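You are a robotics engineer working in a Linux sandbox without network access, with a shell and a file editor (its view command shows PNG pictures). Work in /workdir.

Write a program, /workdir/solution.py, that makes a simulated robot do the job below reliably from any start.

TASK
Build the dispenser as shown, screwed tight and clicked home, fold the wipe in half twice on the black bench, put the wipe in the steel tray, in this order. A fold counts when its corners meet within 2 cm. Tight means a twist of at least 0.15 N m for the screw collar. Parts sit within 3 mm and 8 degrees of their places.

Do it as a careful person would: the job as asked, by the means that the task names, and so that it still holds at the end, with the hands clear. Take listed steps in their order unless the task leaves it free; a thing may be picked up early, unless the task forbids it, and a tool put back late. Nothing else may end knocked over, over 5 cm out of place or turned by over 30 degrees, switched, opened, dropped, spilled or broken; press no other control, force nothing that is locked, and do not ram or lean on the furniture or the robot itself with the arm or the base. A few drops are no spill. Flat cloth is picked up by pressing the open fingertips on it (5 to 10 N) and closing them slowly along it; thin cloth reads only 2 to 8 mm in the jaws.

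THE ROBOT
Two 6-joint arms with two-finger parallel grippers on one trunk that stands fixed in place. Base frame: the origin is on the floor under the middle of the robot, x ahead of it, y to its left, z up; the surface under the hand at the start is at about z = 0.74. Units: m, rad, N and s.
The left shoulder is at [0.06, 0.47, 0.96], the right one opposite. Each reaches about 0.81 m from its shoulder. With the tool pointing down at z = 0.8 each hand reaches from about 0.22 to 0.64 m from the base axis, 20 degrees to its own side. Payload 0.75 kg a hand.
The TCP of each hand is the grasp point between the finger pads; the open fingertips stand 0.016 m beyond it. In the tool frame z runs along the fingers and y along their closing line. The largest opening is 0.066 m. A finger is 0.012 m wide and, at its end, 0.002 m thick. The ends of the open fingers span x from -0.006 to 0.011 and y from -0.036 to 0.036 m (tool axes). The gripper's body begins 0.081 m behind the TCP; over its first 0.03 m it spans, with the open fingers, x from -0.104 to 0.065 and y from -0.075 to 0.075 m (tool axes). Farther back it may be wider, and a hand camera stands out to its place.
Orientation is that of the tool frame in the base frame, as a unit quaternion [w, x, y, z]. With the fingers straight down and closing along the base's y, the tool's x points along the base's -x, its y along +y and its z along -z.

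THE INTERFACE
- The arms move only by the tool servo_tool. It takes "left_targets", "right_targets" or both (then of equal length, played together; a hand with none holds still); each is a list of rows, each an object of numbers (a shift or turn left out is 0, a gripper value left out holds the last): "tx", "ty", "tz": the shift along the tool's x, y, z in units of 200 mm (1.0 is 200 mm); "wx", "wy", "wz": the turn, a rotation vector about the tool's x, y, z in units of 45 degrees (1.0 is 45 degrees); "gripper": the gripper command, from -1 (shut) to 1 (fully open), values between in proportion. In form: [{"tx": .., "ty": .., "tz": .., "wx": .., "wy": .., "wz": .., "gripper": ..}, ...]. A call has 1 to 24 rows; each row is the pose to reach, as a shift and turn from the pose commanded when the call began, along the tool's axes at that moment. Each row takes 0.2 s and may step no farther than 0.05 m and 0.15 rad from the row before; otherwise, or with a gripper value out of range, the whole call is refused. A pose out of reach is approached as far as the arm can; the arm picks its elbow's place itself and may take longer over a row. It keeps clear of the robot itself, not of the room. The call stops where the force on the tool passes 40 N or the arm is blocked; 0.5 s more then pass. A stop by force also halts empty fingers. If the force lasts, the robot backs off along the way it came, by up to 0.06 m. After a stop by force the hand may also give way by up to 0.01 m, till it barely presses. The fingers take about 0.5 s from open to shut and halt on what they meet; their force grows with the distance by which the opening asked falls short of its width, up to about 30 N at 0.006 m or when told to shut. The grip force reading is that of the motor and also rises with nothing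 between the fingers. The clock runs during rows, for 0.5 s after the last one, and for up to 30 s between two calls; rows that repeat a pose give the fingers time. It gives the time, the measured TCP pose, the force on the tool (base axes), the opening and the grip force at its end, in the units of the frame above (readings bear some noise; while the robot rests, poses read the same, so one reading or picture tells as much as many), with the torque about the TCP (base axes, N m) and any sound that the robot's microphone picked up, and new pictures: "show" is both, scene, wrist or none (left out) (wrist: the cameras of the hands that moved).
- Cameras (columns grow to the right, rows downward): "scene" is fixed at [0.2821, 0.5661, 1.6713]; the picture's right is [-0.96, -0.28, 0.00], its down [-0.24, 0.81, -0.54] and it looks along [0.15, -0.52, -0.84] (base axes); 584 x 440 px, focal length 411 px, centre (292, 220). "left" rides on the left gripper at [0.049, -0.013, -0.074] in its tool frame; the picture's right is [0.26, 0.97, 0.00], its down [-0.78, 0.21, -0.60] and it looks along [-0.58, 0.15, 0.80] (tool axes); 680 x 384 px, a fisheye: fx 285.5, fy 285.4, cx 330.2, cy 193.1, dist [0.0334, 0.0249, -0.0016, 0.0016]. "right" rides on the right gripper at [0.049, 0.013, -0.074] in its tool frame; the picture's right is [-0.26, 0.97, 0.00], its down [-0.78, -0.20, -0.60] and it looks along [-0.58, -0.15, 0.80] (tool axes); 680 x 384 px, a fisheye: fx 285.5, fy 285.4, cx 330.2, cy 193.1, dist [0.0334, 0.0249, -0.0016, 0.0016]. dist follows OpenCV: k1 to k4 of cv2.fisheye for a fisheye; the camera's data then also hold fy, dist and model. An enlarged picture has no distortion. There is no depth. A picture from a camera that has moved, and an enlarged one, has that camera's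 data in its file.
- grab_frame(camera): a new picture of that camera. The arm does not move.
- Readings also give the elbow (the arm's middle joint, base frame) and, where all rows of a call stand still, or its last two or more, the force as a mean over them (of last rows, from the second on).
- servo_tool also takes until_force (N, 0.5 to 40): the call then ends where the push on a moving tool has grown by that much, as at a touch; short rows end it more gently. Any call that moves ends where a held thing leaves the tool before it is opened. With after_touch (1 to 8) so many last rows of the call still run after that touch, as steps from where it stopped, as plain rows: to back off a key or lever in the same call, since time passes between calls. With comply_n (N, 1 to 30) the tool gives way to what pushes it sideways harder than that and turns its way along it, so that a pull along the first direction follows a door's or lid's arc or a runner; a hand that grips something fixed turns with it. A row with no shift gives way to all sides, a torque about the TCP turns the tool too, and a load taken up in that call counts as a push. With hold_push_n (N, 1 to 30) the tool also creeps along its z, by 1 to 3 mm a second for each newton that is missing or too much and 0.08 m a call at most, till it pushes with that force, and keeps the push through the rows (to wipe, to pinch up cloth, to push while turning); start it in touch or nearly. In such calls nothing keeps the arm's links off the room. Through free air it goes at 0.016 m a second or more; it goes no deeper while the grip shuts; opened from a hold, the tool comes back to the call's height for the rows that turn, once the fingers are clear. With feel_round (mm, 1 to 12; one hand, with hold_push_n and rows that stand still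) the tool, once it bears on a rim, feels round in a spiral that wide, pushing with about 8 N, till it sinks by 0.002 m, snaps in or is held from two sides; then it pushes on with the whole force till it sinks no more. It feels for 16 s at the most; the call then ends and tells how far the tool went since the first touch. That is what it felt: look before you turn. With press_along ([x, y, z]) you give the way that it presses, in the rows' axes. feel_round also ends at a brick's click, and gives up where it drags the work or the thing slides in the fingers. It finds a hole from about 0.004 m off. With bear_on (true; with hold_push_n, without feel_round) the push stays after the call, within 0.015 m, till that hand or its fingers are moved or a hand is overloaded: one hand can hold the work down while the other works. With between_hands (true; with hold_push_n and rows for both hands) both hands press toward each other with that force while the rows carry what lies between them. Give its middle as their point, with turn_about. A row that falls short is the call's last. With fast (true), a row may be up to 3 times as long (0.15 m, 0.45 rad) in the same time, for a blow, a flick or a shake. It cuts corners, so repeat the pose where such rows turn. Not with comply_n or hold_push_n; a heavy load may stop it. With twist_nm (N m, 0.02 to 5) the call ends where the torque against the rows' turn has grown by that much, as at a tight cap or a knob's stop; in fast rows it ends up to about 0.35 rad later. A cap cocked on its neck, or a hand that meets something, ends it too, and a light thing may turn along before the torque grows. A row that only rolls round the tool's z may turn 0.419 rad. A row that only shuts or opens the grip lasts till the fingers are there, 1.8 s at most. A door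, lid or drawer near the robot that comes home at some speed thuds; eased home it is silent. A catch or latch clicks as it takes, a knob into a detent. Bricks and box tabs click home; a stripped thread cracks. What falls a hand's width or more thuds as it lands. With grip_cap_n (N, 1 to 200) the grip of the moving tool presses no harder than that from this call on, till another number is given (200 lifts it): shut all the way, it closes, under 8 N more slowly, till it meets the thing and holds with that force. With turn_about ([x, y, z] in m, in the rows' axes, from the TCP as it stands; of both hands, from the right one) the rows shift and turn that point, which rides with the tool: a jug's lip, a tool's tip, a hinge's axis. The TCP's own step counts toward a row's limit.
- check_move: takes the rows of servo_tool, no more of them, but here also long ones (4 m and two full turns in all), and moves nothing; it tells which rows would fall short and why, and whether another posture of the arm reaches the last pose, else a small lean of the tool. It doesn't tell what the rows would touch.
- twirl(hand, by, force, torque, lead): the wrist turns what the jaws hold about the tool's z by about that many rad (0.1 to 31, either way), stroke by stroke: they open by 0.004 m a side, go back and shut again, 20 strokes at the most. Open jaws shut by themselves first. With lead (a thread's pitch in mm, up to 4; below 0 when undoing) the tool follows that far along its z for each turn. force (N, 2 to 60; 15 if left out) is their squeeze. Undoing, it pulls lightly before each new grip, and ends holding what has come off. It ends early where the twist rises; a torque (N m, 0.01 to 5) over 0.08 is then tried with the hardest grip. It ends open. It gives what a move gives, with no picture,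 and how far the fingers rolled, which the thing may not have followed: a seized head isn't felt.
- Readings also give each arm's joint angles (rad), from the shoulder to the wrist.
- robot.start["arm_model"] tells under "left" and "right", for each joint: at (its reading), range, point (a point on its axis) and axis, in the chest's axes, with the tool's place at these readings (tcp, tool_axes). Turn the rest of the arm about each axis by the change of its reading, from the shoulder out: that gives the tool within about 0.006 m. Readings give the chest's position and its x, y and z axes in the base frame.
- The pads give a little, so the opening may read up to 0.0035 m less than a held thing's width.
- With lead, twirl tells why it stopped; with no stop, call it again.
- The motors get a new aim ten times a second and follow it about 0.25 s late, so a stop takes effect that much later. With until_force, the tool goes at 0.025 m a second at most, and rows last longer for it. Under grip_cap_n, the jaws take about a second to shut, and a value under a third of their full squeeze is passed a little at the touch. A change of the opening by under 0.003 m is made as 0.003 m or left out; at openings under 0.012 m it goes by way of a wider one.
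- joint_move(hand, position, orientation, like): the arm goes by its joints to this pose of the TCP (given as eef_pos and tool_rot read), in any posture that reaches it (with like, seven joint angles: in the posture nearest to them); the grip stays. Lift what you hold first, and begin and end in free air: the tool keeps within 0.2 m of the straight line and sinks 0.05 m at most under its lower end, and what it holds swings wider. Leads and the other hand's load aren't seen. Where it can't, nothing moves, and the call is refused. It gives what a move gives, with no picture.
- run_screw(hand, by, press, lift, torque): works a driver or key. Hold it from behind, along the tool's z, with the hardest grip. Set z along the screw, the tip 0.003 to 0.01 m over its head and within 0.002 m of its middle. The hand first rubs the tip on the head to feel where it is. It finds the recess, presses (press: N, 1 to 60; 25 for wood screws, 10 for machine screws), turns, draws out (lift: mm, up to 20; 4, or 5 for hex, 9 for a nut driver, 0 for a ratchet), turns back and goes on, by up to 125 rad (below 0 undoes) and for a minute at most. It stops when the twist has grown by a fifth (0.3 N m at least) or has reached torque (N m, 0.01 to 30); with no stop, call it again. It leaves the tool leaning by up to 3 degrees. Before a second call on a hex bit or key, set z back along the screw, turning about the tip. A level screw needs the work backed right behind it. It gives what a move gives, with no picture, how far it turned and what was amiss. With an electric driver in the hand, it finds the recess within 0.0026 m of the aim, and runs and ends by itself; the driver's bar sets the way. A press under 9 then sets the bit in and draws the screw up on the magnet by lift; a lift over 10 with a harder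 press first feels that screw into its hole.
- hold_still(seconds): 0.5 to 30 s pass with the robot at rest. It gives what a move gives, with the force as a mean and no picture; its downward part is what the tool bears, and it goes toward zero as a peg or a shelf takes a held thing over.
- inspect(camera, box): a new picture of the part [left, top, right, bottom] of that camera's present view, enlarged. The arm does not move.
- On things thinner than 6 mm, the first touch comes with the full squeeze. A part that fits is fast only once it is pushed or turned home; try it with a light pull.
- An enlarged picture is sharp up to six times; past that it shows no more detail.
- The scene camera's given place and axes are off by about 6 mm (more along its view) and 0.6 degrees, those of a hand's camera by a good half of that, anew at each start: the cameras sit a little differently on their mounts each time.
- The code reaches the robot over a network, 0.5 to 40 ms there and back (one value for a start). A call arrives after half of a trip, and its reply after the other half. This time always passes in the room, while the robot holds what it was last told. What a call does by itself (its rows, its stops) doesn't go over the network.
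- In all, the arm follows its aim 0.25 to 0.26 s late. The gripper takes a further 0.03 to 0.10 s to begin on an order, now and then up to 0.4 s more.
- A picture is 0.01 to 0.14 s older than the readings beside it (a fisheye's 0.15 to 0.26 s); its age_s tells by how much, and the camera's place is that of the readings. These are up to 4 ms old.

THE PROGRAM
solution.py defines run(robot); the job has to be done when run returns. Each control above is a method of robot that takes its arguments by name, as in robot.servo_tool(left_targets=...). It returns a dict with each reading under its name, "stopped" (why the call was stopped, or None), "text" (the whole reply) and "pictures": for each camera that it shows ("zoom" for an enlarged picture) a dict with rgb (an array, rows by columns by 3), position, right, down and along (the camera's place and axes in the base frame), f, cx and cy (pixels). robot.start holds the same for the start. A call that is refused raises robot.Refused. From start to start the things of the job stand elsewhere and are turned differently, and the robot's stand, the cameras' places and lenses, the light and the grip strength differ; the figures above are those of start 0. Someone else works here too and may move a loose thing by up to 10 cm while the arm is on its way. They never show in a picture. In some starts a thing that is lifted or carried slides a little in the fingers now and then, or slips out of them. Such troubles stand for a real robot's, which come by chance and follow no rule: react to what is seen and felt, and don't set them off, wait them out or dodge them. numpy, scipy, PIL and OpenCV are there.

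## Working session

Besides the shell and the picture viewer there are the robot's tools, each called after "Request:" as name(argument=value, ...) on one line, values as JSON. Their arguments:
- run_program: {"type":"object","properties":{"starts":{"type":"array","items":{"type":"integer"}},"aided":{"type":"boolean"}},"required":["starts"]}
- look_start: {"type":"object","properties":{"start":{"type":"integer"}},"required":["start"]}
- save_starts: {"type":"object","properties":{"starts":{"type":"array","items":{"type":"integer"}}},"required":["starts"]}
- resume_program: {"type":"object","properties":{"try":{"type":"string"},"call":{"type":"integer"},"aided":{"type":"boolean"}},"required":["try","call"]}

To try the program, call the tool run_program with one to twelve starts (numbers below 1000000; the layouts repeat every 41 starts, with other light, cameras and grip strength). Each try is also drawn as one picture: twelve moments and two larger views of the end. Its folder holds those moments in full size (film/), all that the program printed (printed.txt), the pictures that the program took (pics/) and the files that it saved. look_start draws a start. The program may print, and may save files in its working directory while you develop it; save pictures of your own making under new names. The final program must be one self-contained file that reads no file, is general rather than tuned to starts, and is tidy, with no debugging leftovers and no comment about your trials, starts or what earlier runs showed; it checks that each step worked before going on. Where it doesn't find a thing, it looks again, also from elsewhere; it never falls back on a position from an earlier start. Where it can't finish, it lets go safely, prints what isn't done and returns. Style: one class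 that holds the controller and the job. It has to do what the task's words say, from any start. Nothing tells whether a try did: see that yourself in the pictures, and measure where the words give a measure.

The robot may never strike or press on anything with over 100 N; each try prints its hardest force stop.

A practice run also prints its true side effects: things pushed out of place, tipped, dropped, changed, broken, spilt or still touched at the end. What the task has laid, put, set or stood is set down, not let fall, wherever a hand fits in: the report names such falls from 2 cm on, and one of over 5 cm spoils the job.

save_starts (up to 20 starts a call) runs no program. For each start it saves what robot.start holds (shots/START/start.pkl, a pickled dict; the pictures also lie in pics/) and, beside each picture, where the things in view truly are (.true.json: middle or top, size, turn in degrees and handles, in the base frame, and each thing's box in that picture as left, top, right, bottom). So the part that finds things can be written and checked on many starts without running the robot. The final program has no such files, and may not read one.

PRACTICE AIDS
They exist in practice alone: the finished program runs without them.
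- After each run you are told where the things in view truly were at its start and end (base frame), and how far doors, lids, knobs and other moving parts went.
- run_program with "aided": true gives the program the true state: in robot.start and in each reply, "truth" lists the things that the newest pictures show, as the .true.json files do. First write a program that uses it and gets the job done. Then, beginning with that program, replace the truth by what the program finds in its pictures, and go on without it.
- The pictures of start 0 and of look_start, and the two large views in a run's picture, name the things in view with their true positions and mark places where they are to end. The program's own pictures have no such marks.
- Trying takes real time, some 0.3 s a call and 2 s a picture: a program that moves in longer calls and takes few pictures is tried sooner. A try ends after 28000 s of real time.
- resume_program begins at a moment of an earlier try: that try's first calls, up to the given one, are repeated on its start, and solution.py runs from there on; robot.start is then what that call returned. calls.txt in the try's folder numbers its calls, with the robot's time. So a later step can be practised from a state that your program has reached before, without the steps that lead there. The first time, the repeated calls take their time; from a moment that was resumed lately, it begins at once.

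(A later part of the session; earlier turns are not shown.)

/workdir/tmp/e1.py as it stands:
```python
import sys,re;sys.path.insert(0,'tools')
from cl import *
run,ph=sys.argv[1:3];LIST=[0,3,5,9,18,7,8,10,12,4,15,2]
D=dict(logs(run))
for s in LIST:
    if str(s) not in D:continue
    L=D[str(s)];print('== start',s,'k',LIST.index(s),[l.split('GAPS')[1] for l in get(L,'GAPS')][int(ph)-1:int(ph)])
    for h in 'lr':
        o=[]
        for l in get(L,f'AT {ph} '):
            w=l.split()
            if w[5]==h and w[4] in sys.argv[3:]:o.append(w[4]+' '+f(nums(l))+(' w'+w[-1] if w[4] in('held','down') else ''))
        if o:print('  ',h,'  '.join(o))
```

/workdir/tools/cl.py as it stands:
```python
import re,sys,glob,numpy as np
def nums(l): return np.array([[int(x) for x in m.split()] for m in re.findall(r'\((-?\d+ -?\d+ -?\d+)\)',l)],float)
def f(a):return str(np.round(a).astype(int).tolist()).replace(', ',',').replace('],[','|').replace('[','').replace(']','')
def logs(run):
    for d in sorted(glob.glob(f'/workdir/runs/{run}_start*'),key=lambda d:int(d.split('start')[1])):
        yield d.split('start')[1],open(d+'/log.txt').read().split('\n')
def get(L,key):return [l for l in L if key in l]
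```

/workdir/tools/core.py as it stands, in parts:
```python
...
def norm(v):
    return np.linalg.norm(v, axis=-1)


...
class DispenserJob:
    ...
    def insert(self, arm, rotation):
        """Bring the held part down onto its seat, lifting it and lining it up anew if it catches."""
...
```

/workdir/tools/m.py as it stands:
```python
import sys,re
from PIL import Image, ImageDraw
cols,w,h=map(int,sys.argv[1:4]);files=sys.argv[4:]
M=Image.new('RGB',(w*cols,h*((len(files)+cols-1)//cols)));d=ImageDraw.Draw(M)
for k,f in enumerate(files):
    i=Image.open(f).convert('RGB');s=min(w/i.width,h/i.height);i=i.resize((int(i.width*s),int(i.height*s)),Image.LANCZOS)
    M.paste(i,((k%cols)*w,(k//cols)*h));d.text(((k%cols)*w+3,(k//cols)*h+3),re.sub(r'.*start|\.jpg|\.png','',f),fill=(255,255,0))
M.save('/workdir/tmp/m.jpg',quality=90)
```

Request:
run_program(starts=[0,3,5,9,18,7,8,10,12,4,15,2], aided=true)

```text
start 0: the program ran to its end; ended at 221 s after 137 calls; force stops 0; side effects: none; picture: runs/027_start0/film.png
truly, at the start (base frame, m): dispenser bottle middle [0.59, 0.209, 0.783], turned -68.0 degrees; dispenser pump middle [0.66, 0.358, 0.752], turned 157.0 degrees; travel lock sleeve middle [0.44, 0.381, 0.752], turned -84.0 degrees; screw collar middle [0.506, 0.38, 0.747], turned -166.0 degrees; pump dish middle [0.322, 0.244, 0.75], turned 137.0 degrees; dust cover middle [0.355, 0.378, 0.747], turned -147.0 degrees; wipe middle [0.456, -0.036, 0.74], its own corners [[0.306, 0.127, 0.741], [0.294, -0.175, 0.741], [0.597, -0.193, 0.741], [0.609, 0.11, 0.741]], 100% lying open; black bench top [0.602, 0.0, 0.74], turned -90.0 degrees; tray top [0.46, -0.335, 0.744], turned -90.0 degrees; steel tray middle [0.46, -0.335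, 0.751], turned -90.0 degrees; pump stand middle [0.585, 0.39, 0.779], turned -90.0 degrees
truly, at the end (base frame, m): dispenser bottle middle [0.59, 0.209, 0.783], turned -68.0 degrees; dispenser pump middle [0.66, 0.358, 0.752], turned 157.0 degrees; screw collar middle [0.506, 0.38, 0.747], turned -166.0 degrees; pump dish middle [0.322, 0.244, 0.75], turned 137.0 degrees; wipe middle [0.459, -0.336, 0.75], its own corners [[0.396, -0.25, 0.746], [0.412, -0.28, 0.753], [0.437, -0.287, 0.755], [0.377, -0.248, 0.745]], 27% lying open; black bench top [0.602, 0.0, 0.74], turned -90.0 degrees; tray top [0.46, -0.335, 0.744], turned -90.0 degrees; steel tray middle [0.46, -0.335, 0.751], turned -90.0 degrees; pump stand middle [0.585, 0.39, 0.779], turned -90.0 degrees

start 3: the program ran to its end; ended at 213 s after 130 calls; force stops 0; side effects: none; picture: runs/027_start3/film.png
truly, at the start (base frame, m): dispenser bottle middle [0.486, 0.415, 0.783], turned -89.0 degrees; dispenser pump middle [0.337, 0.498, 0.752], turned -64.0 degrees; travel lock sleeve middle [0.341, 0.177, 0.752], turned 51.0 degrees; screw collar middle [0.372, 0.236, 0.747], turned 82.0 degrees; pump dish middle [0.353, 0.363, 0.75], turned -86.0 degrees; dust cover middle [0.573, 0.193, 0.747], turned -78.0 degrees; wipe middle [0.487, -0.019, 0.74], its own corners [[0.327, 0.135, 0.741], [0.334, -0.167, 0.741], [0.637, -0.167, 0.741], [0.631, 0.136, 0.741]], 100% lying open; black bench top [0.602, 0.0, 0.74], turned -90.0 degrees; tray top [0.46, -0.335, 0.744], turned -90.0 degrees; steel tray middle [0.46, -0.335, 0.751], turned -90.0 degrees; pump stand middle [0.585, 0.39, 0.779], turned -90.0 degrees
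truly, at the end (base frame, m): dispenser bottle middle [0.486, 0.415, 0.783], turned -89.0 degrees; dispenser pump middle [0.337, 0.498, 0.752], turned -64.0 degrees; travel lock sleeve middle [0.341, 0.177, 0.752], turned 51.0 degrees; screw collar middle [0.372, 0.236, 0.747], turned 82.0 degrees; pump dish middle [0.353, 0.363, 0.75], turned -86.0 degrees; dust cover middle [0.573, 0.193, 0.747], turned -78.0 degrees; wipe middle [0.473, -0.336, 0.75], its own corners [[0.416, -0.256, 0.749], [0.406, -0.257, 0.749], [0.407, -0.27, 0.758], [0.416, -0.257, 0.746]], 26% lying open; tray top [0.46, -0.335, 0.744], turned -90.0 degrees; steel tray middle [0.46, -0.335, 0.751], turned -90.0 degrees; pump stand middle [0.585, 0.39, 0.779], turned -90.0 degrees

start 5: the program ran to its end; ended at 217 s after 136 calls; force stops 1, the hardest at 40 N; side effects: none; picture: runs/027_start5/film.png
truly, at the start (base frame, m): dispenser bottle middle [0.329, 0.372, 0.783], turned -122.0 degrees; dispenser pump middle [0.407, 0.229, 0.752], turned 114.0 degrees; travel lock sleeve middle [0.506, 0.435, 0.752], turned -59.0 degrees; screw collar middle [0.55, 0.349, 0.747], turned -7.0 degrees; pump dish middle [0.59, 0.232, 0.75], turned -10.0 degrees; dust cover middle [0.525, 0.525, 0.747], turned 112.0 degrees; wipe middle [0.513, 0.013, 0.74], its own corners [[0.36, 0.174, 0.741], [0.353, -0.129, 0.741], [0.657, -0.141, 0.741], [0.663, 0.161, 0.741]], 100% lying open; black bench top [0.602, 0.05, 0.74], turned -90.0 degrees; tray top [0.46, -0.285, 0.744], turned -90.0 degrees; pump stand middle [0.585, 0.44, 0.779], turned -90.0 degrees; steel tray middle [0.46, -0.285, 0.751], turned -90.0 degrees; dispenser leaflet middle [0.79, 0.221,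 0.873], turned -92.0 degrees
truly, at the end (base frame, m): dispenser bottle middle [0.329, 0.372, 0.783], turned -122.0 degrees; dispenser pump middle [0.407, 0.229, 0.752], turned 114.0 degrees; travel lock sleeve middle [0.506, 0.435, 0.752], turned -59.0 degrees; screw collar middle [0.55, 0.349, 0.747], turned -7.0 degrees; pump dish middle [0.59, 0.232, 0.75], turned -10.0 degrees; dust cover middle [0.525, 0.525, 0.747], turned 112.0 degrees; wipe middle [0.464, -0.287, 0.749], its own corners [[0.391, -0.21, 0.746], [0.404, -0.226, 0.776], [0.386, -0.293, 0.755], [0.391, -0.209, 0.745]], 27% lying open; black bench top [0.602, 0.05, 0.74], turned -90.0 degrees; tray top [0.46, -0.285, 0.744], turned -90.0 degrees; pump stand middle [0.585, 0.44, 0.779], turned -90.0 degrees; steel tray middle [0.46, -0.285, 0.751], turned -90.0 degrees

start 9: the program ran to its end; ended at 220 s after 132 calls; force stops 1, the hardest at 40 N; side effects: none; picture: runs/027_start9/film.png
truly, at the start (base frame, m): dispenser bottle middle [0.397, 0.437, 0.783], turned 77.0 degrees; dispenser pump middle [0.647, 0.467, 0.752], turned 177.0 degrees; travel lock sleeve middle [0.374, 0.291, 0.752], turned 113.0 degrees; screw collar middle [0.312, 0.255, 0.747], turned -141.0 degrees; pump dish middle [0.508, 0.481, 0.75], turned 61.0 degrees; dust cover middle [0.586, 0.316, 0.747], turned 7.0 degrees; wipe middle [0.446, 0.039, 0.74], its own corners [[0.303, 0.209, 0.741], [0.277, -0.092, 0.741], [0.579, -0.124, 0.741], [0.606, 0.177, 0.741]], 100% lying open; black bench top [0.602, 0.05, 0.74], turned -90.0 degrees; tray top [0.46, -0.285, 0.744], turned -90.0 degrees; pump stand middle [0.585, 0.44, 0.779], turned -90.0 degrees; steel tray middle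 [0.46, -0.285, 0.751], turned -90.0 degrees
truly, at the end (base frame, m): dispenser bottle middle [0.397, 0.437, 0.783], turned 77.0 degrees; dispenser pump middle [0.647, 0.467, 0.752], turned 177.0 degrees; travel lock sleeve middle [0.374, 0.291, 0.752], turned 113.0 degrees; screw collar middle [0.312, 0.255, 0.747], turned -141.0 degrees; pump dish middle [0.508, 0.481, 0.75], turned 61.0 degrees; wipe middle [0.451, -0.284, 0.751], its own corners [[0.39, -0.218, 0.759], [0.399, -0.212, 0.751], [0.408, -0.244, 0.778], [0.367, -0.216, 0.745]], 25% lying open; black bench top [0.602, 0.05, 0.74], turned -90.0 degrees; tray top [0.46, -0.285, 0.744], turned -90.0 degrees; steel tray middle [0.46, -0.285, 0.751], turned -90.0 degrees; pump stand middle [0.585, 0.44, 0.779], turned -90.0 degrees

start 18: the program ran to its end; ended at 222 s after 130 calls; force stops 0; side effects: none; picture: runs/027_start18/film.png
truly, at the start (base frame, m): dispenser bottle middle [0.322, 0.257, 0.783], turned -172.0 degrees; dispenser pump middle [0.417, 0.465, 0.752], turned -24.0 degrees; travel lock sleeve middle [0.468, 0.361, 0.752], turned -152.0 degrees; screw collar middle [0.563, 0.26, 0.747], turned 20.0 degrees; pump dish middle [0.317, 0.403, 0.75], turned -162.0 degrees; dust cover middle [0.545, 0.352, 0.747], turned -69.0 degrees; wipe middle [0.458, 0.003, 0.74], its own corners [[0.298, 0.157, 0.741], [0.304, -0.145, 0.741], [0.608, -0.145, 0.741], [0.602, 0.158, 0.741]], 100% lying open; black bench top [0.552, 0.05, 0.74], turned -90.0 degrees; tray top [0.41, -0.285, 0.744], turned -90.0 degrees; pump stand middle [0.535, 0.44, 0.779], turned -90.0 degrees; steel tray middle [0.41, -0.285, 0.751], turned -90.0 degrees
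truly, at the end (base frame, m): dispenser bottle middle [0.322, 0.257, 0.783], turned -172.0 degrees; dispenser pump middle [0.417, 0.465, 0.752], turned -24.0 degrees; travel lock sleeve middle [0.468, 0.361, 0.752], turned -152.0 degrees; screw collar middle [0.563, 0.26, 0.747], turned 20.0 degrees; pump dish middle [0.317, 0.403, 0.75], turned -162.0 degrees; dust cover middle [0.545, 0.352, 0.747], turned -69.0 degrees; wipe middle [0.418, -0.281, 0.748], its own corners [[0.351, -0.206, 0.75], [0.357, -0.215, 0.764], [0.338, -0.226, 0.754], [0.352, -0.199, 0.746]], 27% lying open; black bench top [0.552, 0.05, 0.74], turned -90.0 degrees; tray top [0.41, -0.285, 0.744], turned -90.0 degrees; pump stand middle [0.535, 0.44, 0.779], turned -90.0 degrees; steel tray middle [0.41, -0.285, 0.751], turned -90.0 degrees

start 7: the program ran to its end; ended at 210 s after 131 calls; force stops 0; side effects: none; picture: runs/027_start7/film.png
truly, at the start (base frame, m): dispenser bottle middle [0.395, 0.34, 0.783], turned 103.0 degrees; dispenser pump middle [0.371, 0.183, 0.752], turned -102.0 degrees; travel lock sleeve middle [0.324, 0.355, 0.752], turned -128.0 degrees; screw collar middle [0.312, 0.417, 0.747], turned -87.0 degrees; pump dish middle [0.549, 0.177, 0.75], turned -178.0 degrees; dust cover middle [0.549, 0.258, 0.747], turned 163.0 degrees; wipe middle [0.426, -0.006, 0.74], its own corners [[0.261, 0.143, 0.741], [0.277, -0.159, 0.741], [0.581, -0.149, 0.741], [0.565, 0.153, 0.741]], 100% lying open; black bench top [0.602, 0.0, 0.74], turned -90.0 degrees; tray top [0.46, -0.335, 0.744], turned -90.0 degrees; pump stand middle [0.585, 0.39, 0.779], turned -90.0 degrees; steel tray middle [0.46, -0.335, 0.751], turned -90.0 degrees
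truly, at the end (base frame, m): dispenser bottle middle [0.395, 0.34, 0.783], turned 103.0 degrees; dispenser pump middle [0.371, 0.183, 0.752], turned -102.0 degrees; travel lock sleeve middle [0.324, 0.355, 0.752], turned -128.0 degrees; screw collar middle [0.312, 0.417, 0.747], turned -87.0 degrees; pump dish middle [0.549, 0.177, 0.75], turned -178.0 degrees; dust cover middle [0.549, 0.258, 0.747], turned 163.0 degrees; wipe middle [0.468, -0.333, 0.749], its own corners [[0.404, -0.249, 0.747], [0.41, -0.273, 0.766], [0.386, -0.29, 0.759], [0.407, -0.242, 0.745]], 27% lying open; black bench top [0.602, 0.0, 0.74], turned -90.0 degrees; tray top [0.46, -0.335, 0.744], turned -90.0 degrees; steel tray middle [0.46, -0.335, 0.751], turned -90.0 degrees; pump stand middle [0.585, 0.39, 0.779], turned -90.0 degrees

start 8: the program ran to its end; ended at 215 s after 137 calls; force stops 0; side effects: none; picture: runs/027_start8/film.png
truly, at the start (base frame, m): dispenser bottle middle [0.318, 0.523, 0.783], turned 151.0 degrees; dispenser pump middle [0.603, 0.219, 0.752], turned 102.0 degrees; travel lock sleeve middle [0.605, 0.166, 0.752], turned 161.0 degrees; screw collar middle [0.308, 0.219, 0.747], turned 142.0 degrees; pump dish middle [0.623, 0.351, 0.75], turned -85.0 degrees; dust cover middle [0.41, 0.448, 0.747], turned 9.0 degrees; wipe middle [0.386, 0.023, 0.74], its own corners [[0.211, 0.16, 0.741], [0.248, -0.14, 0.741], [0.551, -0.109, 0.741], [0.513, 0.192, 0.741]], 100% lying open; black bench top [0.552, 0.05, 0.74], turned -90.0 degrees; tray top [0.41, -0.285, 0.744], turned -90.0 degrees; steel tray middle [0.41, -0.285, 0.751], turned -90.0 degrees; pump stand middle [0.535, 0.44, 0.779], turned -90.0 degrees
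truly, at the end (base frame, m): dispenser bottle middle [0.318, 0.523, 0.783], turned 151.0 degrees; dispenser pump middle [0.603, 0.219, 0.752], turned 102.0 degrees; travel lock sleeve middle [0.605, 0.166, 0.752], turned 161.0 degrees; screw collar middle [0.308, 0.219, 0.747], turned 142.0 degrees; pump dish middle [0.623, 0.351, 0.75], turned -85.0 degrees; dust cover middle [0.41, 0.448, 0.747], turned 9.0 degrees; wipe middle [0.418, -0.28, 0.75], its own corners [[0.343, -0.183, 0.746], [0.441, -0.288, 0.759], [0.344, -0.237, 0.761], [0.348, -0.179, 0.75]], 31% lying open; black bench top [0.552, 0.05, 0.74], turned -90.0 degrees; tray top [0.41, -0.285, 0.744], turned -90.0 degrees; pump stand middle [0.535, 0.44, 0.779], turned -90.0 degrees; steel tray middle [0.41, -0.285, 0.751], turned -90.0 degrees

start 10: the program ran to its end; ended at 217 s after 140 calls; force stops 1, the hardest at 40 N; side effects: none; picture: runs/027_start10/film.png
truly, at the start (base frame, m): dispenser bottle middle [0.302, 0.476, 0.783], turned 58.0 degrees; dispenser pump middle [0.441, 0.232, 0.752], turned 129.0 degrees; travel lock sleeve middle [0.688, 0.432, 0.752], turned -8.0 degrees; screw collar middle [0.253, 0.224, 0.747], turned -118.0 degrees; pump dish middle [0.345, 0.222, 0.75], turned 172.0 degrees; dust cover middle [0.289, 0.317, 0.747], turned -14.0 degrees; wipe middle [0.459, 0.009, 0.74], its own corners [[0.304, 0.168, 0.741], [0.3, -0.134, 0.741], [0.604, -0.144, 0.741], [0.608, 0.159, 0.741]], 100% lying open; black bench top [0.552, 0.05, 0.74], turned -90.0 degrees; tray top [0.41, -0.285, 0.744], turned -90.0 degrees; pump stand middle [0.535, 0.44, 0.779], turned -90.0 degrees; steel tray middle [0.41, -0.285, 0.751], turned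 -90.0 degrees
truly, at the end (base frame, m): dispenser bottle middle [0.302, 0.476, 0.783], turned 58.0 degrees; dispenser pump middle [0.441, 0.232, 0.752], turned 129.0 degrees; travel lock sleeve middle [0.688, 0.432, 0.752], turned -8.0 degrees; screw collar middle [0.253, 0.224, 0.747], turned -118.0 degrees; pump dish middle [0.35, 0.306, 0.75], turned 172.0 degrees; dust cover middle [0.289, 0.317, 0.747], turned -14.0 degrees; wipe middle [0.422, -0.277, 0.75], its own corners [[0.361, -0.189, 0.75], [0.368, -0.204, 0.766], [0.373, -0.247, 0.756], [0.363, -0.191, 0.745]], 26% lying open; black bench top [0.552, 0.05, 0.74], turned -90.0 degrees; tray top [0.41, -0.285, 0.744], turned -90.0 degrees; pump stand middle [0.535, 0.44, 0.779], turned -90.0 degrees; steel tray middle [0.41, -0.285, 0.751], turned -90.0 degrees

start 12: the program ran to its end; ended at 178 s after 108 calls; force stops 1, the hardest at 40 N; side effects: ck wipe is still touched; picture: runs/027_start12/film.png
truly, at the start (base frame, m): dispenser bottle middle [0.494, 0.25, 0.783], turned -178.0 degrees; dispenser pump middle [0.303, 0.319, 0.752], turned 6.0 degrees; travel lock sleeve middle [0.71, 0.486, 0.752], turned -83.0 degrees; screw collar middle [0.389, 0.546, 0.747], turned -62.0 degrees; pump dish middle [0.483, 0.534, 0.75], turned -106.0 degrees; dust cover middle [0.359, 0.46, 0.747], turned 134.0 degrees; wipe middle [0.375, 0.014, 0.74], its own corners [[0.203, 0.154, 0.741], [0.235, -0.147, 0.741], [0.537, -0.121, 0.741], [0.505, 0.18, 0.741]], 100% lying open; black bench top [0.552, 0.05, 0.74], turned -90.0 degrees; tray top [0.41, -0.285, 0.744], turned -90.0 degrees; pump stand middle [0.535, 0.44, 0.779], turned -90.0 degrees; steel tray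 middle [0.41, -0.285, 0.751], turned -90.0 degrees; dispenser leaflet middle [0.75, 0.123, 0.873], turned -95.0 degrees
truly, at the end (base frame, m): dispenser bottle middle [0.494, 0.25, 0.783], turned -178.0 degrees; dispenser pump middle [0.303, 0.319, 0.752], turned 6.0 degrees; travel lock sleeve middle [0.71, 0.486, 0.752], turned -83.0 degrees; screw collar middle [0.389, 0.546, 0.747], turned -62.0 degrees; pump dish middle [0.483, 0.534, 0.75], turned -106.0 degrees; dust cover middle [0.359, 0.46, 0.747], turned 134.0 degrees; wipe middle [0.421, -0.048, 0.755], its own corners [[0.56, -0.067, 0.741], [0.413, -0.088, 0.776], [0.414, -0.099, 0.793], [0.533, -0.069, 0.742]], 32% lying open; black bench top [0.552, 0.05, 0.74], turned -90.0 degrees; tray top [0.41, -0.285, 0.744], turned -90.0 degrees; steel tray middle [0.41, -0.285, 0.751], turned -90.0 degrees; dispenser leaflet middle [0.75, 0.123, 0.873], turned -95.0 degrees
           ~~~~~~~~~~~~^^
Refused: row 1 steps farther than a row can; nothing moved

start 4: the program ran to its end; ended at 232 s after 143 calls; force stops 1, the hardest at 40 N; side effects: none; picture: runs/027_start4/film.png
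truly, at the start (base frame, m): dispenser bottle middle [0.492, 0.53, 0.783], turned 21.0 degrees; dispenser pump middle [0.382, 0.297, 0.752], turned -46.0 degrees; travel lock sleeve middle [0.38, 0.53, 0.752], turned 78.0 degrees; screw collar middle [0.569, 0.282, 0.747], turned 9.0 degrees; pump dish middle [0.301, 0.178, 0.75], turned -119.0 degrees; dust cover middle [0.444, 0.419, 0.747], turned -100.0 degrees; wipe middle [0.448, -0.021, 0.74], its own corners [[0.285, 0.129, 0.741], [0.298, -0.173, 0.741], [0.601, -0.166, 0.741], [0.589, 0.137, 0.741]], 100% lying open; black bench top [0.552, 0.0, 0.74], turned -90.0 degrees; tray top [0.41, -0.335, 0.744], turned -90.0 degrees; pump stand middle [0.535, 0.39, 0.779], turned -90.0 degrees; steel tray middle [0.41, -0.335, 0.751], turned -90.0 degrees
truly, at the end (base frame, m): dispenser bottle middle [0.492, 0.53, 0.783], turned 21.0 degrees; dispenser pump middle [0.382, 0.297, 0.752], turned -46.0 degrees; travel lock sleeve middle [0.38, 0.53, 0.752], turned 78.0 degrees; screw collar middle [0.569, 0.282, 0.747], turned 9.0 degrees; pump dish middle [0.301, 0.178, 0.75], turned -119.0 degrees; dust cover middle [0.444, 0.419, 0.747], turned -100.0 degrees; wipe middle [0.416, -0.335, 0.749], its own corners [[0.34, -0.255, 0.759], [0.36, -0.268, 0.771], [0.363, -0.277, 0.764], [0.355, -0.25, 0.745]], 26% lying open; tray top [0.41, -0.335, 0.744], turned -90.0 degrees; steel tray middle [0.41, -0.335, 0.751], turned -90.0 degrees; pump stand middle [0.535, 0.39, 0.779], turned -90.0 degrees

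start 15: the program ran to its end; ended at 211 s after 127 calls; force stops 0; side effects: none; picture: runs/027_start15/film.png
truly, at the start (base frame, m): dispenser bottle middle [0.579, 0.497, 0.783], turned 72.0 degrees; dispenser pump middle [0.358, 0.175, 0.752], turned -93.0 degrees; travel lock sleeve middle [0.395, 0.313, 0.752], turned 155.0 degrees; screw collar middle [0.314, 0.348, 0.747], turned 137.0 degrees; pump dish middle [0.576, 0.187, 0.75], turned -76.0 degrees; dust cover middle [0.688, 0.386, 0.747], turned -114.0 degrees; wipe middle [0.466, -0.054, 0.74], its own corners [[0.3, 0.093, 0.741], [0.319, -0.209, 0.741], [0.622, -0.195, 0.741], [0.603, 0.107, 0.741]], 100% lying open; black bench top [0.602, 0.0, 0.74], turned -90.0 degrees; steel tray middle [0.46, -0.335, 0.751], turned -90.0 degrees; pump stand middle [0.585, 0.39, 0.779], turned -90.0 degrees
truly, at the end (base frame, m): dispenser bottle middle [0.579, 0.497, 0.783], turned 72.0 degrees; dispenser pump middle [0.358, 0.175, 0.752], turned -93.0 degrees; travel lock sleeve middle [0.395, 0.313, 0.752], turned 155.0 degrees; screw collar middle [0.314, 0.348, 0.747], turned 137.0 degrees; pump dish middle [0.576, 0.187, 0.75], turned -76.0 degrees; dust cover middle [0.688, 0.386, 0.747], turned -114.0 degrees; wipe middle [0.463, -0.335, 0.748], its own corners [[0.402, -0.258, 0.753], [0.41, -0.264, 0.767], [0.364, -0.298, 0.746], [0.393, -0.261, 0.745]], 30% lying open; black bench top [0.602, 0.0, 0.74], turned -90.0 degrees; tray top [0.46, -0.335, 0.744], turned -90.0 degrees; steel tray middle [0.46, -0.335, 0.751], turned -90.0 degrees; pump stand middle [0.585, 0.39, 0.779], turned -90.0 degrees

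start 2: the program ran to its end; ended at 220 s after 128 calls; force stops 0; side effects: none; picture: runs/027_start2/film.png
truly, at the start (base frame, m): dispenser bottle middle [0.442, 0.377, 0.783], turned 32.0 degrees; dispenser pump middle [0.581, 0.506, 0.752], turned 17.0 degrees; travel lock sleeve middle [0.431, 0.303, 0.752], turned -151.0 degrees; screw collar middle [0.703, 0.188, 0.747], turned -161.0 degrees; pump dish middle [0.419, 0.2, 0.75], turned -87.0 degrees; dust cover middle [0.746, 0.503, 0.747], turned 3.0 degrees; wipe middle [0.5, -0.026, 0.74], its own corners [[0.323, 0.108, 0.741], [0.365, -0.192, 0.741], [0.667, -0.155, 0.741], [0.625, 0.145, 0.741]], 100% lying open; black bench top [0.652, 0.0, 0.74], turned -90.0 degrees; tray top [0.51, -0.335, 0.744], turned -90.0 degrees; pump stand middle [0.635, 0.39, 0.779], turned -90.0 degrees
truly, at the end (base frame, m): dispenser bottle middle [0.442, 0.377, 0.783], turned 32.0 degrees; dispenser pump middle [0.581, 0.506, 0.752], turned 17.0 degrees; travel lock sleeve middle [0.431, 0.303, 0.752], turned -151.0 degrees; screw collar middle [0.703, 0.188, 0.747], turned -161.0 degrees; pump dish middle [0.419, 0.2, 0.75], turned -87.0 degrees; dust cover middle [0.746, 0.503, 0.747], turned 3.0 degrees; wipe middle [0.513, -0.331, 0.75], its own corners [[0.452, -0.24, 0.747], [0.445, -0.272, 0.761], [0.447, -0.276, 0.765], [0.457, -0.244, 0.745]], 27% lying open; black bench top [0.652, 0.0, 0.74], turned -90.0 degrees; tray top [0.51, -0.335, 0.744], turned -90.0 degrees; steel tray middle [0.51, -0.335, 0.751], turned -90.0 degrees; pump stand middle [0.635, 0.39, 0.779], turned -90.0 degrees
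```

```bash
cd /workdir; grep -h "GAPS fold1" runs/027_start{0,3,5,9,18,7,8,10,12,4,15,2}/log.txt | awk '{printf "(%s %s) ",$7,$8}'; echo; python tmp/e1.py 027 2 set held down laid | grep -v "^   r"; F=""; for s in 0 3 5 9 18 7 8 10 4 15 2; do F="$F $(ls runs/027_start$s/t*fold2.jpg)"; done; python tools/m.py 4 440 330 $F
```

```text
(11 19) (10 8) (14 8) (12 28) (18 14) (12 11) (32 12) (16 7) (22 25) (5 17) (10 11) (14 4) 
== start 0 k 0 [' fold2 (32 58 29 22 47 75)']
   l set 8,11,7|6,9,6|2,18,1  held 19,13,31|18,13,28|9,16,16 w3.2  down 31,19,26|-20,11,1|25,17,22|50,28,23|-17,-10,1 w2.9  laid 17,0,58|-22,15,1|0,34,12|7,62,15|-18,-7,1
== start 3 k 1 [' fold2 (8 30 27 7 12 28)']
   l set 10,11,2|9,0,7|1,2,1  held 18,14,30|19,15,50|8,10,34 w1.8  down 32,15,22|-13,3,1|18,9,33|35,11,33|-6,1,1 w1.8  laid 17,-1,58|-13,7,1|-16,4,7|0,9,28|-7,6,1
== start 5 k 2 [' fold2 (39 63 41 2 41 65)']
   l set 10,10,2|9,14,2|3,2,1  held 21,11,34|21,11,35|15,4,36 w1.8  down 28,15,25|-12,0,2|27,18,26|29,18,36|-12,0,1 w1.7  laid 14,4,66|-11,5,2|12,12,32|50,-1,20|-13,4,1
== start 9 k 3 [' fold2 (9 34 39 24 30 52)']
   l set 10,8,5|1,13,6|-2,3,1  held 18,5,34|16,8,34|10,0,38 w2.3  down 29,19,23|-9,17,15|28,20,24|30,16,32|-10,-5,1 w2.7  laid 18,-1,60|-12,17,13|-18,24,11|11,26,37|-11,-4,1
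== start 18 k 4 [' fold2 (50 70 27 8 58 78)']
   l set 10,10,2|5,18,2|1,1,1  held 20,16,31|19,14,30|11,5,37 w2.6  down 42,15,37|-14,-2,4|41,16,36|44,15,52|-20,-3,1 w2.6  laid 22,-5,69|-14,-3,5|23,-2,39|49,-9,36|-21,-3,1
== start 7 k 5 [' fold2 (47 48 25 9 54 56)']
   l set 10,10,5|7,13,2|1,3,1  held 22,11,29|21,12,27|16,4,29 w1.5  down 67,11,41|4,-1,3|78,6,41|84,-1,47|-4,-1,1 w1.5  laid 63,11,39|4,-1,2|33,13,36|45,-8,27|-4,-1,1
== start 8 k 6 [' fold2 (128 61 98 11 138 67)']
   l set 10,8,0|8,38,2|4,7,1  held 17,10,28|10,25,26|12,5,32 w2.2  down 111,11,67|3,7,2|107,8,70|-3,-2,1 w2.2  laid 108,13,66|2,7,2|57,1,28|-3,-2,1
== start 10 k 7 [' fold2 (23 53 42 6 21 48)']
   l set 8,10,6|14,0,1|2,9,1  held 16,14,35|14,13,30|3,21,30 w1.2  down 38,13,32|-1,1,3|42,15,32|35,38,14|4,1,1 w0.2  laid 23,-8,66|-1,1,2|12,2,21|41,28,10|4,1,1
== start 12 k 8 []
   l set 11,11,3  held 24,17,34 w2.0
== start 4 k 9 [' fold2 (32 32 13 20 39 33)']
   l set 10,10,4|2,6,2|1,2,1  held 19,12,33|13,10,33|10,8,32 w1.8  down 29,15,16|-16,-9,15|32,12,21|36,11,23|-21,2,1 w1.8  laid 12,-2,53|-15,-17,15|0,4,33|2,9,20|-20,-4,1
== start 15 k 10 [' fold2 (35 52 22 9 40 57)']
   l set 11,11,4|3,15,11|2,15,1  held 20,14,33|20,14,33|13,12,18 w2.5  down 22,20,20|-23,13,3|19,20,19|30,37,20|-21,1,1 w2.8  laid 12,1,56|-25,28,5|-3,36,31|13,50,31|-24,20,1
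== start 2 k 11 [' fold2 (28 33 7 6 28 33)']
   l set 10,10,5|9,7,12|1,3,1  held 19,13,33|13,8,30|10,6,32 w1.8  down 26,16,16|-21,2,2|33,12,20|33,11,25|-19,6,1 w1.6  laid 13,-2,53|-21,6,2|0,3,20|4,7,23|-20,12,1
```

View /workdir/tmp/m.jpg

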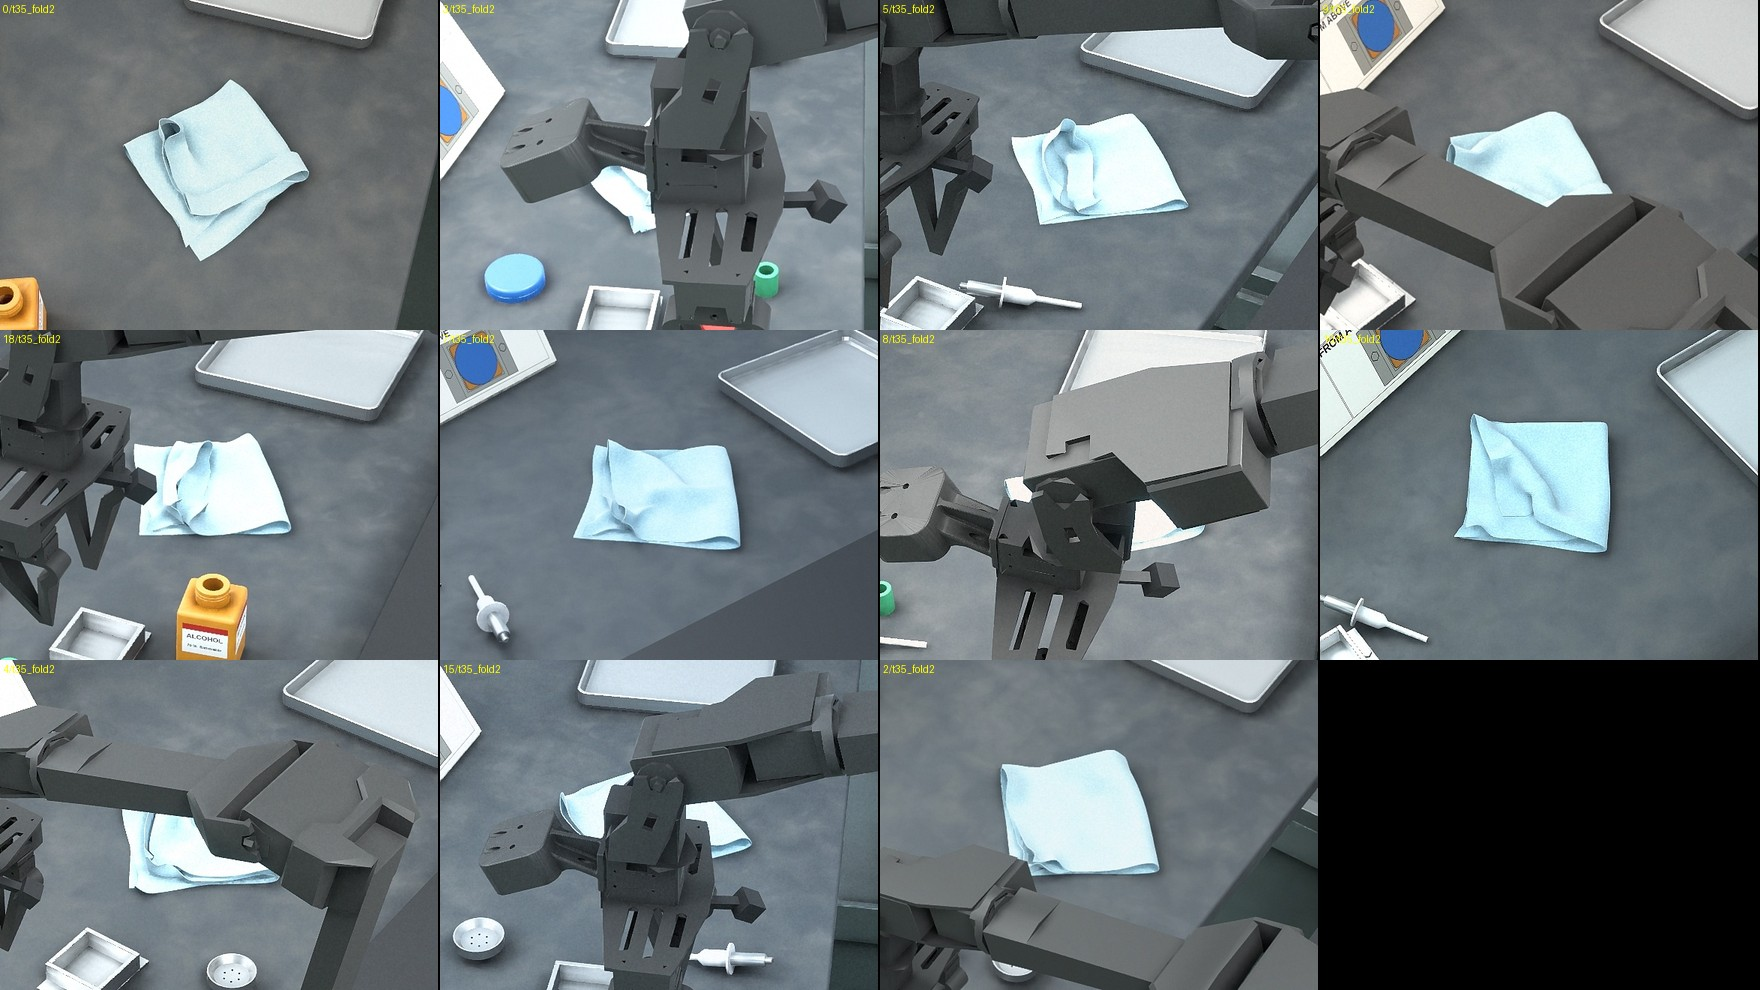

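```bash
cd /workdir && cat tools/cl.py; cat > tmp/e2.py <<'E'
import sys,re;sys.path.insert(0,'tools')
from cl import *
import numpy as np
LIST=[0,3,5,9,18,7,8,10,12,4,15,2]
for run in sys.argv[1:]:
  D=dict(logs(run))
  for s in LIST:
    L=D.get(str(s));o=get(L,'OUTLINE') if L else []
    if len(o)<2:continue
    P=lambda l:np.array([[int(x) for x in g.split()] for g in re.findall(r'\((-?\d+ -?\d+ -?\d+)\)',l)],float)
    O1=P(o[0])[:4];O=P(o[1])[:4];own=P(get(L,'WIPE fold2')[0])[:4]
    C,M,Oo,N=O;y=(Oo-N)/np.linalg.norm(Oo-N);x=np.array([y[1],-y[0],0]);x*=np.sign(x@(C-N))
    r=lambda p:(int((p-N)@x),int((p-N)@y),int(p[2]))
    print(run,s,'half',[int(np.linalg.norm(O1[i]-O1[(i+1)%4])) for i in range(4)],'ON',int(np.linalg.norm(Oo-N)),'M',r(M)[:2],'corners',[r(p) for p in own])
E
python tmp/e2.py 025 027;python tmp/e1.py 027 1 held down laid | grep -v ==
```

```text
import re,sys,glob,numpy as np
def nums(l): return np.array([[int(x) for x in m.split()] for m in re.findall(r'\((-?\d+ -?\d+ -?\d+)\)',l)],float)
def f(a):return str(np.round(a).astype(int).tolist()).replace(', ',',').replace('],[','|').replace('[','').replace(']','')
def logs(run):
    for d in sorted(glob.glob(f'/workdir/runs/{run}_start*'),key=lambda d:int(d.split('start')[1])):
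        yield d.split('start')[1],open(d+'/log.txt').read().split('\n')
def get(L,key):return [l for l in L if key in l]
025 0 half [301, 149, 317, 147] ON 161 M (150, 173) corners [(133, 21, 1), (158, 3, 9), (144, 6, 11), (139, 33, 1)]
025 3 half [300, 148, 315, 142] ON 158 M (182, 154) corners [(120, 11, 1), (153, 11, 6), (97, 25, 33), (118, 16, 1)]
025 5 half [302, 148, 319, 145] ON 159 M (176, 168) corners [(131, 36, 3), (155, 25, 15), (151, 24, 19), (135, 22, 1)]
025 9 half [302, 141, 318, 147] ON 158 M (184, 151) corners [(113, 0, 1), (165, 8, 19), (153, 15, 15), (119, 20, 1)]
025 18 half [301, 141, 316, 141] ON 159 M (186, 145) corners [(123, 2, 3), (167, 10, 17), (118, 15, 25), (126, 18, 1)]
025 7 half [302, 142, 315, 131] ON 153 M (192, 142) corners [(124, 0, 1), (173, 7, 9), (148, 21, 4), (132, 32, 0)]
025 8 half [303, 141, 317, 127] ON 146 M (177, 153) corners [(124, 40, 2), (146, 32, 20), (147, 24, 21), (134, 29, 1)]
025 10 half [305, 141, 320, 146] ON 156 M (190, 145) corners [(132, 8, 1), (170, 2, 10), (154, 4, 11), (128, 22, 1)]
025 12 half [296, 145, 309, 136] ON 177 M (166, 178) corners [(137, -6, 1), (-2, 101, 15), (85, 135, 14), (120, 23, 7)]
025 4 half [303, 142, 320, 143] ON 157 M (146, 156) corners [(123, 21, 2), (159, 12, 18), (132, 3, 30), (130, 21, 1)]
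025 15 half [304, 140, 315, 134] ON 155 M (144, 147) corners [(123, 0, 3), (101, 18, 8), (73, 19, 13), (124, 17, 1)]
025 2 half [305, 145, 318, 144] ON 159 M (177, 159) corners [(135, 15, 1), (146, 34, 16), (67, 25, 10), (134, 21, 1)]
027 0 half [299, 140, 315, 153] ON 149 M (153, 141) corners [(149, 4, 1), (126, 24, 12), (119, 52, 15), (146, -16, 1)]
027 3 half [309, 147, 318, 145] ON 157 M (151, 174) corners [(145, 26, 1), (149, 22, 7), (132, 27, 28), (139, 24, 1)]
027 5 half [302, 150, 319, 147] ON 164 M (144, 166) corners [(147, 19, 2), (123, 26, 32), (86, 15, 20), (148, 18, 1)]
027 9 half [293, 116, 310, 153] ON 153 M (168, 150) corners [(138, 18, 13), (143, 25, 11), (114, 24, 37), (139, -2, 1)]
027 18 half [303, 150, 317, 144] ON 164 M (142, 172) corners [(142, 30, 5), (105, 31, 39), (79, 24, 36), (149, 29, 1)]
027 7 half [301, 152, 316, 145] ON 162 M (154, 166) corners [(153, 22, 2), (123, 34, 36), (114, 12, 27), (162, 23, 1)]
027 8 half [295, 138, 315, 141] ON 163 M (170, 154) corners [(163, 23, 2), (70, 109, 13), (108, 20, 28), (168, 13, 1)]
027 10 half [309, 146, 319, 145] ON 158 M (163, 163) corners [(152, 19, 2), (139, 18, 21), (104, 38, 10), (147, 19, 1)]
027 4 half [303, 144, 318, 146] ON 157 M (149, 158) corners [(142, 8, 15), (126, 29, 33), (124, 34, 21), (147, 21, 1)]
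027 15 half [296, 137, 316, 151] ON 170 M (153, 176) corners [(150, 38, 5), (129, 49, 31), (115, 65, 31), (148, 29, 1)]
027 2 half [305, 151, 319, 142] ON 159 M (149, 173) corners [(150, 24, 2), (129, 20, 20), (124, 24, 23), (148, 30, 1)]
   l held 18,16,33|12,7,30 w1.8  down 12,20,19|6,10,17|-5,4,1 w1.4  laid 6,15,61|13,7,2|-6,5,1
   r held 17,14,35|10,9,32 w1.8  down 13,15,22|4,9,19|-1,5,1 w1.4  laid 15,13,65|-9,8,7|-1,5,1
   l held 17,16,30|8,7,35 w1.8  down 11,16,20|2,6,23|3,1,1 w1.8  laid 7,17,64|8,-3,4|3,1,1
   r held 17,12,28|15,11,41 w1.4  down 14,14,20|12,14,34|-4,2,1 w1.4  laid 15,13,63|-4,10,7|-4,2,1
   l held 25,14,32|20,8,35 w1.9  down 10,17,15|6,11,19|3,0,1 w1.8  laid 7,16,66|7,5,6|3,0,1
   r held 17,21,29|7,14,30 w2.0  down 15,17,20|3,8,20|-4,1,1 w1.8  laid 15,15,65|9,7,2|-4,1,1
   l held 20,15,34|20,16,48 w1.5  down 12,18,18|15,21,31|-15,11,1 w1.5  laid 11,15,63|8,13,16|-15,11,1
   r held 14,19,33|9,13,30 w1.5  down 14,14,20|9,9,17|4,6,1 w1.5  laid 14,13,63|12,11,6|2,6,1
   l held 20,12,34|16,7,39 w2.0  down 10,18,13|4,13,17|4,-1,1 w1.7  laid 0,16,62|5,11,7|4,-1,1
   r held 14,18,34|8,10,26 w1.7  down 15,15,20|17,11,6|-6,1,1 w1.7  laid 17,14,65|11,5,2|-6,1,1
   l held 20,15,34|12,9,32 w2.3  down 11,18,18|5,12,23|1,0,1 w1.9  laid 4,14,59|3,10,5|1,0,1
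   r held 16,17,32|7,9,33 w2.3  down 15,15,22|4,8,22|-1,1,1 w1.9  laid 14,14,68|9,8,2|-1,1,1
   l held 15,22,36|5,15,34 w2.2  down 15,24,18|12,17,6|-2,6,1 w2.2  laid 2,17,61|8,13,2|-2,6,1
   r held 19,18,32|8,10,32 w1.5  down 15,18,22|10,12,16|0,6,1 w1.5  laid 16,14,66|15,7,2|-16,1,1
   l held 22,14,34|13,5,32 w1.9  down 13,14,19|6,5,14|5,-1,1 w1.7  laid 6,16,62|9,-6,1|5,-1,1
   r held 20,19,29|17,18,31 w1.4  down 14,16,20|10,14,22|-2,3,1 w1.2  laid 14,15,65|-10,16,1|-2,3,1
   l held 26,13,29|26,15,27 w0.9  down 16,30,20|-9,19,1|14,32,17 w0.4  laid 45,26,47|-10,18,1|5,38,2
   r held 31,21,32|22,14,28 w2.2  down 11,17,23|-1,19,1|4,9,16 w2.4  laid 14,12,66|-1,19,1|-1,-3,2
   l held 15,19,33|9,15,45 w2.0  down 12,21,18|4,14,30|2,1,1 w1.8  laid 5,17,61|-5,10,14|2,1,1
   r held 15,18,28|6,7,30 w1.8  down 16,17,20|6,5,22|-1,1,1 w1.5  laid 16,14,64|2,2,2|-2,1,1
   l held 22,20,33|18,13,32 w2.2  down 13,17,19|8,11,21|3,2,1 w1.9  laid 8,17,65|11,9,2|3,2,1
   r held 24,12,33|15,4,30 w1.9  down 14,15,21|5,9,17|-1,4,1 w1.9  laid 14,13,66|-1,6,11|-1,4,1
   l held 20,15,33|11,7,31 w1.9  down 12,16,22|3,9,20|3,1,1 w1.6  laid -1,16,62|5,3,3|3,1,1
   r held 16,18,30|11,11,31 w1.6  down 15,14,21|12,7,22|-1,2,1 w1.6  laid 15,13,66|4,10,12|-1,2,1
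```

```bash
cd /workdir && for s in 5 9 7 8 10 4; do echo "== $s"; grep -E -B1 "!!" runs/027_start$s/log.txt | grep -v "^--" | cut -c1-230 | head -8; done; F=""; for s in 0 9 8 12; do F="$F $(ls runs/027_start$s/t0[4-9]_*.jpg)"; done; python tools/m.py 6 300 240 $F
```

```text
== 5
71 130s AT 2 set r tip (10 9 2) corners w 65.8
72 133s   !! servo_tool stopped in row 13 (right hand): the force on the tool passed its limit at 40 N (the readings are from after the stop); the commanded pose is now the measured one
== 9
65 122s AT 2 set r tip (12 11 8) corners (6 93 6) w 65.7
66 125s   !! servo_tool stopped in row 14 (right hand): the force on the tool passed its limit at 40 N (the readings are from after the stop); the commanded pose is now the measured one
== 7
90 156s stances ((0.1000 45 70 60) (1.0000 59 -35 45)) ((0.1000 47 60 60) (3.0000 57 -30 45))
91 159s   !! servo_tool left hand out of reach, approached as far as the arm can: row 13 (row 13: joint 6 at its end (1 is at the shoulder); short by 0.003 m and 0.07 rad)
96 161s AT 2 open r tip (82 23 38) corners w 24.3
97 162s   !! servo_tool left hand out of reach, approached as far as the arm can: row 1 (row 1: joint 6 at its end (1 is at the shoulder); short by 0.004 m and 0.052 rad)
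100 162s anchor [ 0.8 -0.   1.  10.1  4.9 -6.2]
101 166s   !! servo_tool left hand out of reach, approached as far as the arm can: row 16 (row 16: joint 4, 6 at its end (1 is at the shoulder); short by 0.012 m and 0.07 rad)
== 8
88 155s stances ((5.1000 59 55 70) (5.0000 -14 -20 55))
89 159s   !! servo_tool left hand out of reach, approached as far as the arm can: row 14 (row 14: joint 6 at its end (1 is at the shoulder); short by 0.005 m and 0.087 rad)
94 161s stances ((0.0000 71 55 60) (0.9000 9 -20 45)) ((0.0000 75 60 60) (2.9000 5 -30 45))
95 162s   !! servo_tool left hand out of reach, approached as far as the arm can: row 2 (row 2: joint 6 at its end (1 is at the shoulder); short by 0.007 m and 0.122 rad)
100 164s AT 2 open r tip (113 26 63) corners (109 54 13) w 23.6
101 165s   !! servo_tool left hand out of reach, approached as far as the arm can: row 1 (row 1: joint 6 at its end (1 is at the shoulder); short by 0.01 m and 0.07 rad)
104 166s anchor [  0.4   0.2   0.8  13.5   4.4 -10.1]
105 169s   !! servo_tool left hand out of reach, approached as far as the arm can: row 13 (row 13: joint 6 at its end (1 is at the shoulder); short by 0.009 m and 0.035 rad)
== 10
75 134s AT 2 set r tip (12 9 2) corners w 65.5
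76 137s   !! servo_tool stopped in row 11 (right hand): the force on the tool passed its limit at 40 N (the readings are from after the stop); the commanded pose is now the measured one
== 4
77 141s AT 2 set r tip (11 10 3) corners w 65.3
78 143s   !! servo_tool stopped in row 10 (right hand): the force on the tool passed its limit at 40 N (the readings are from after the stop); the commanded pose is now the measured one
```

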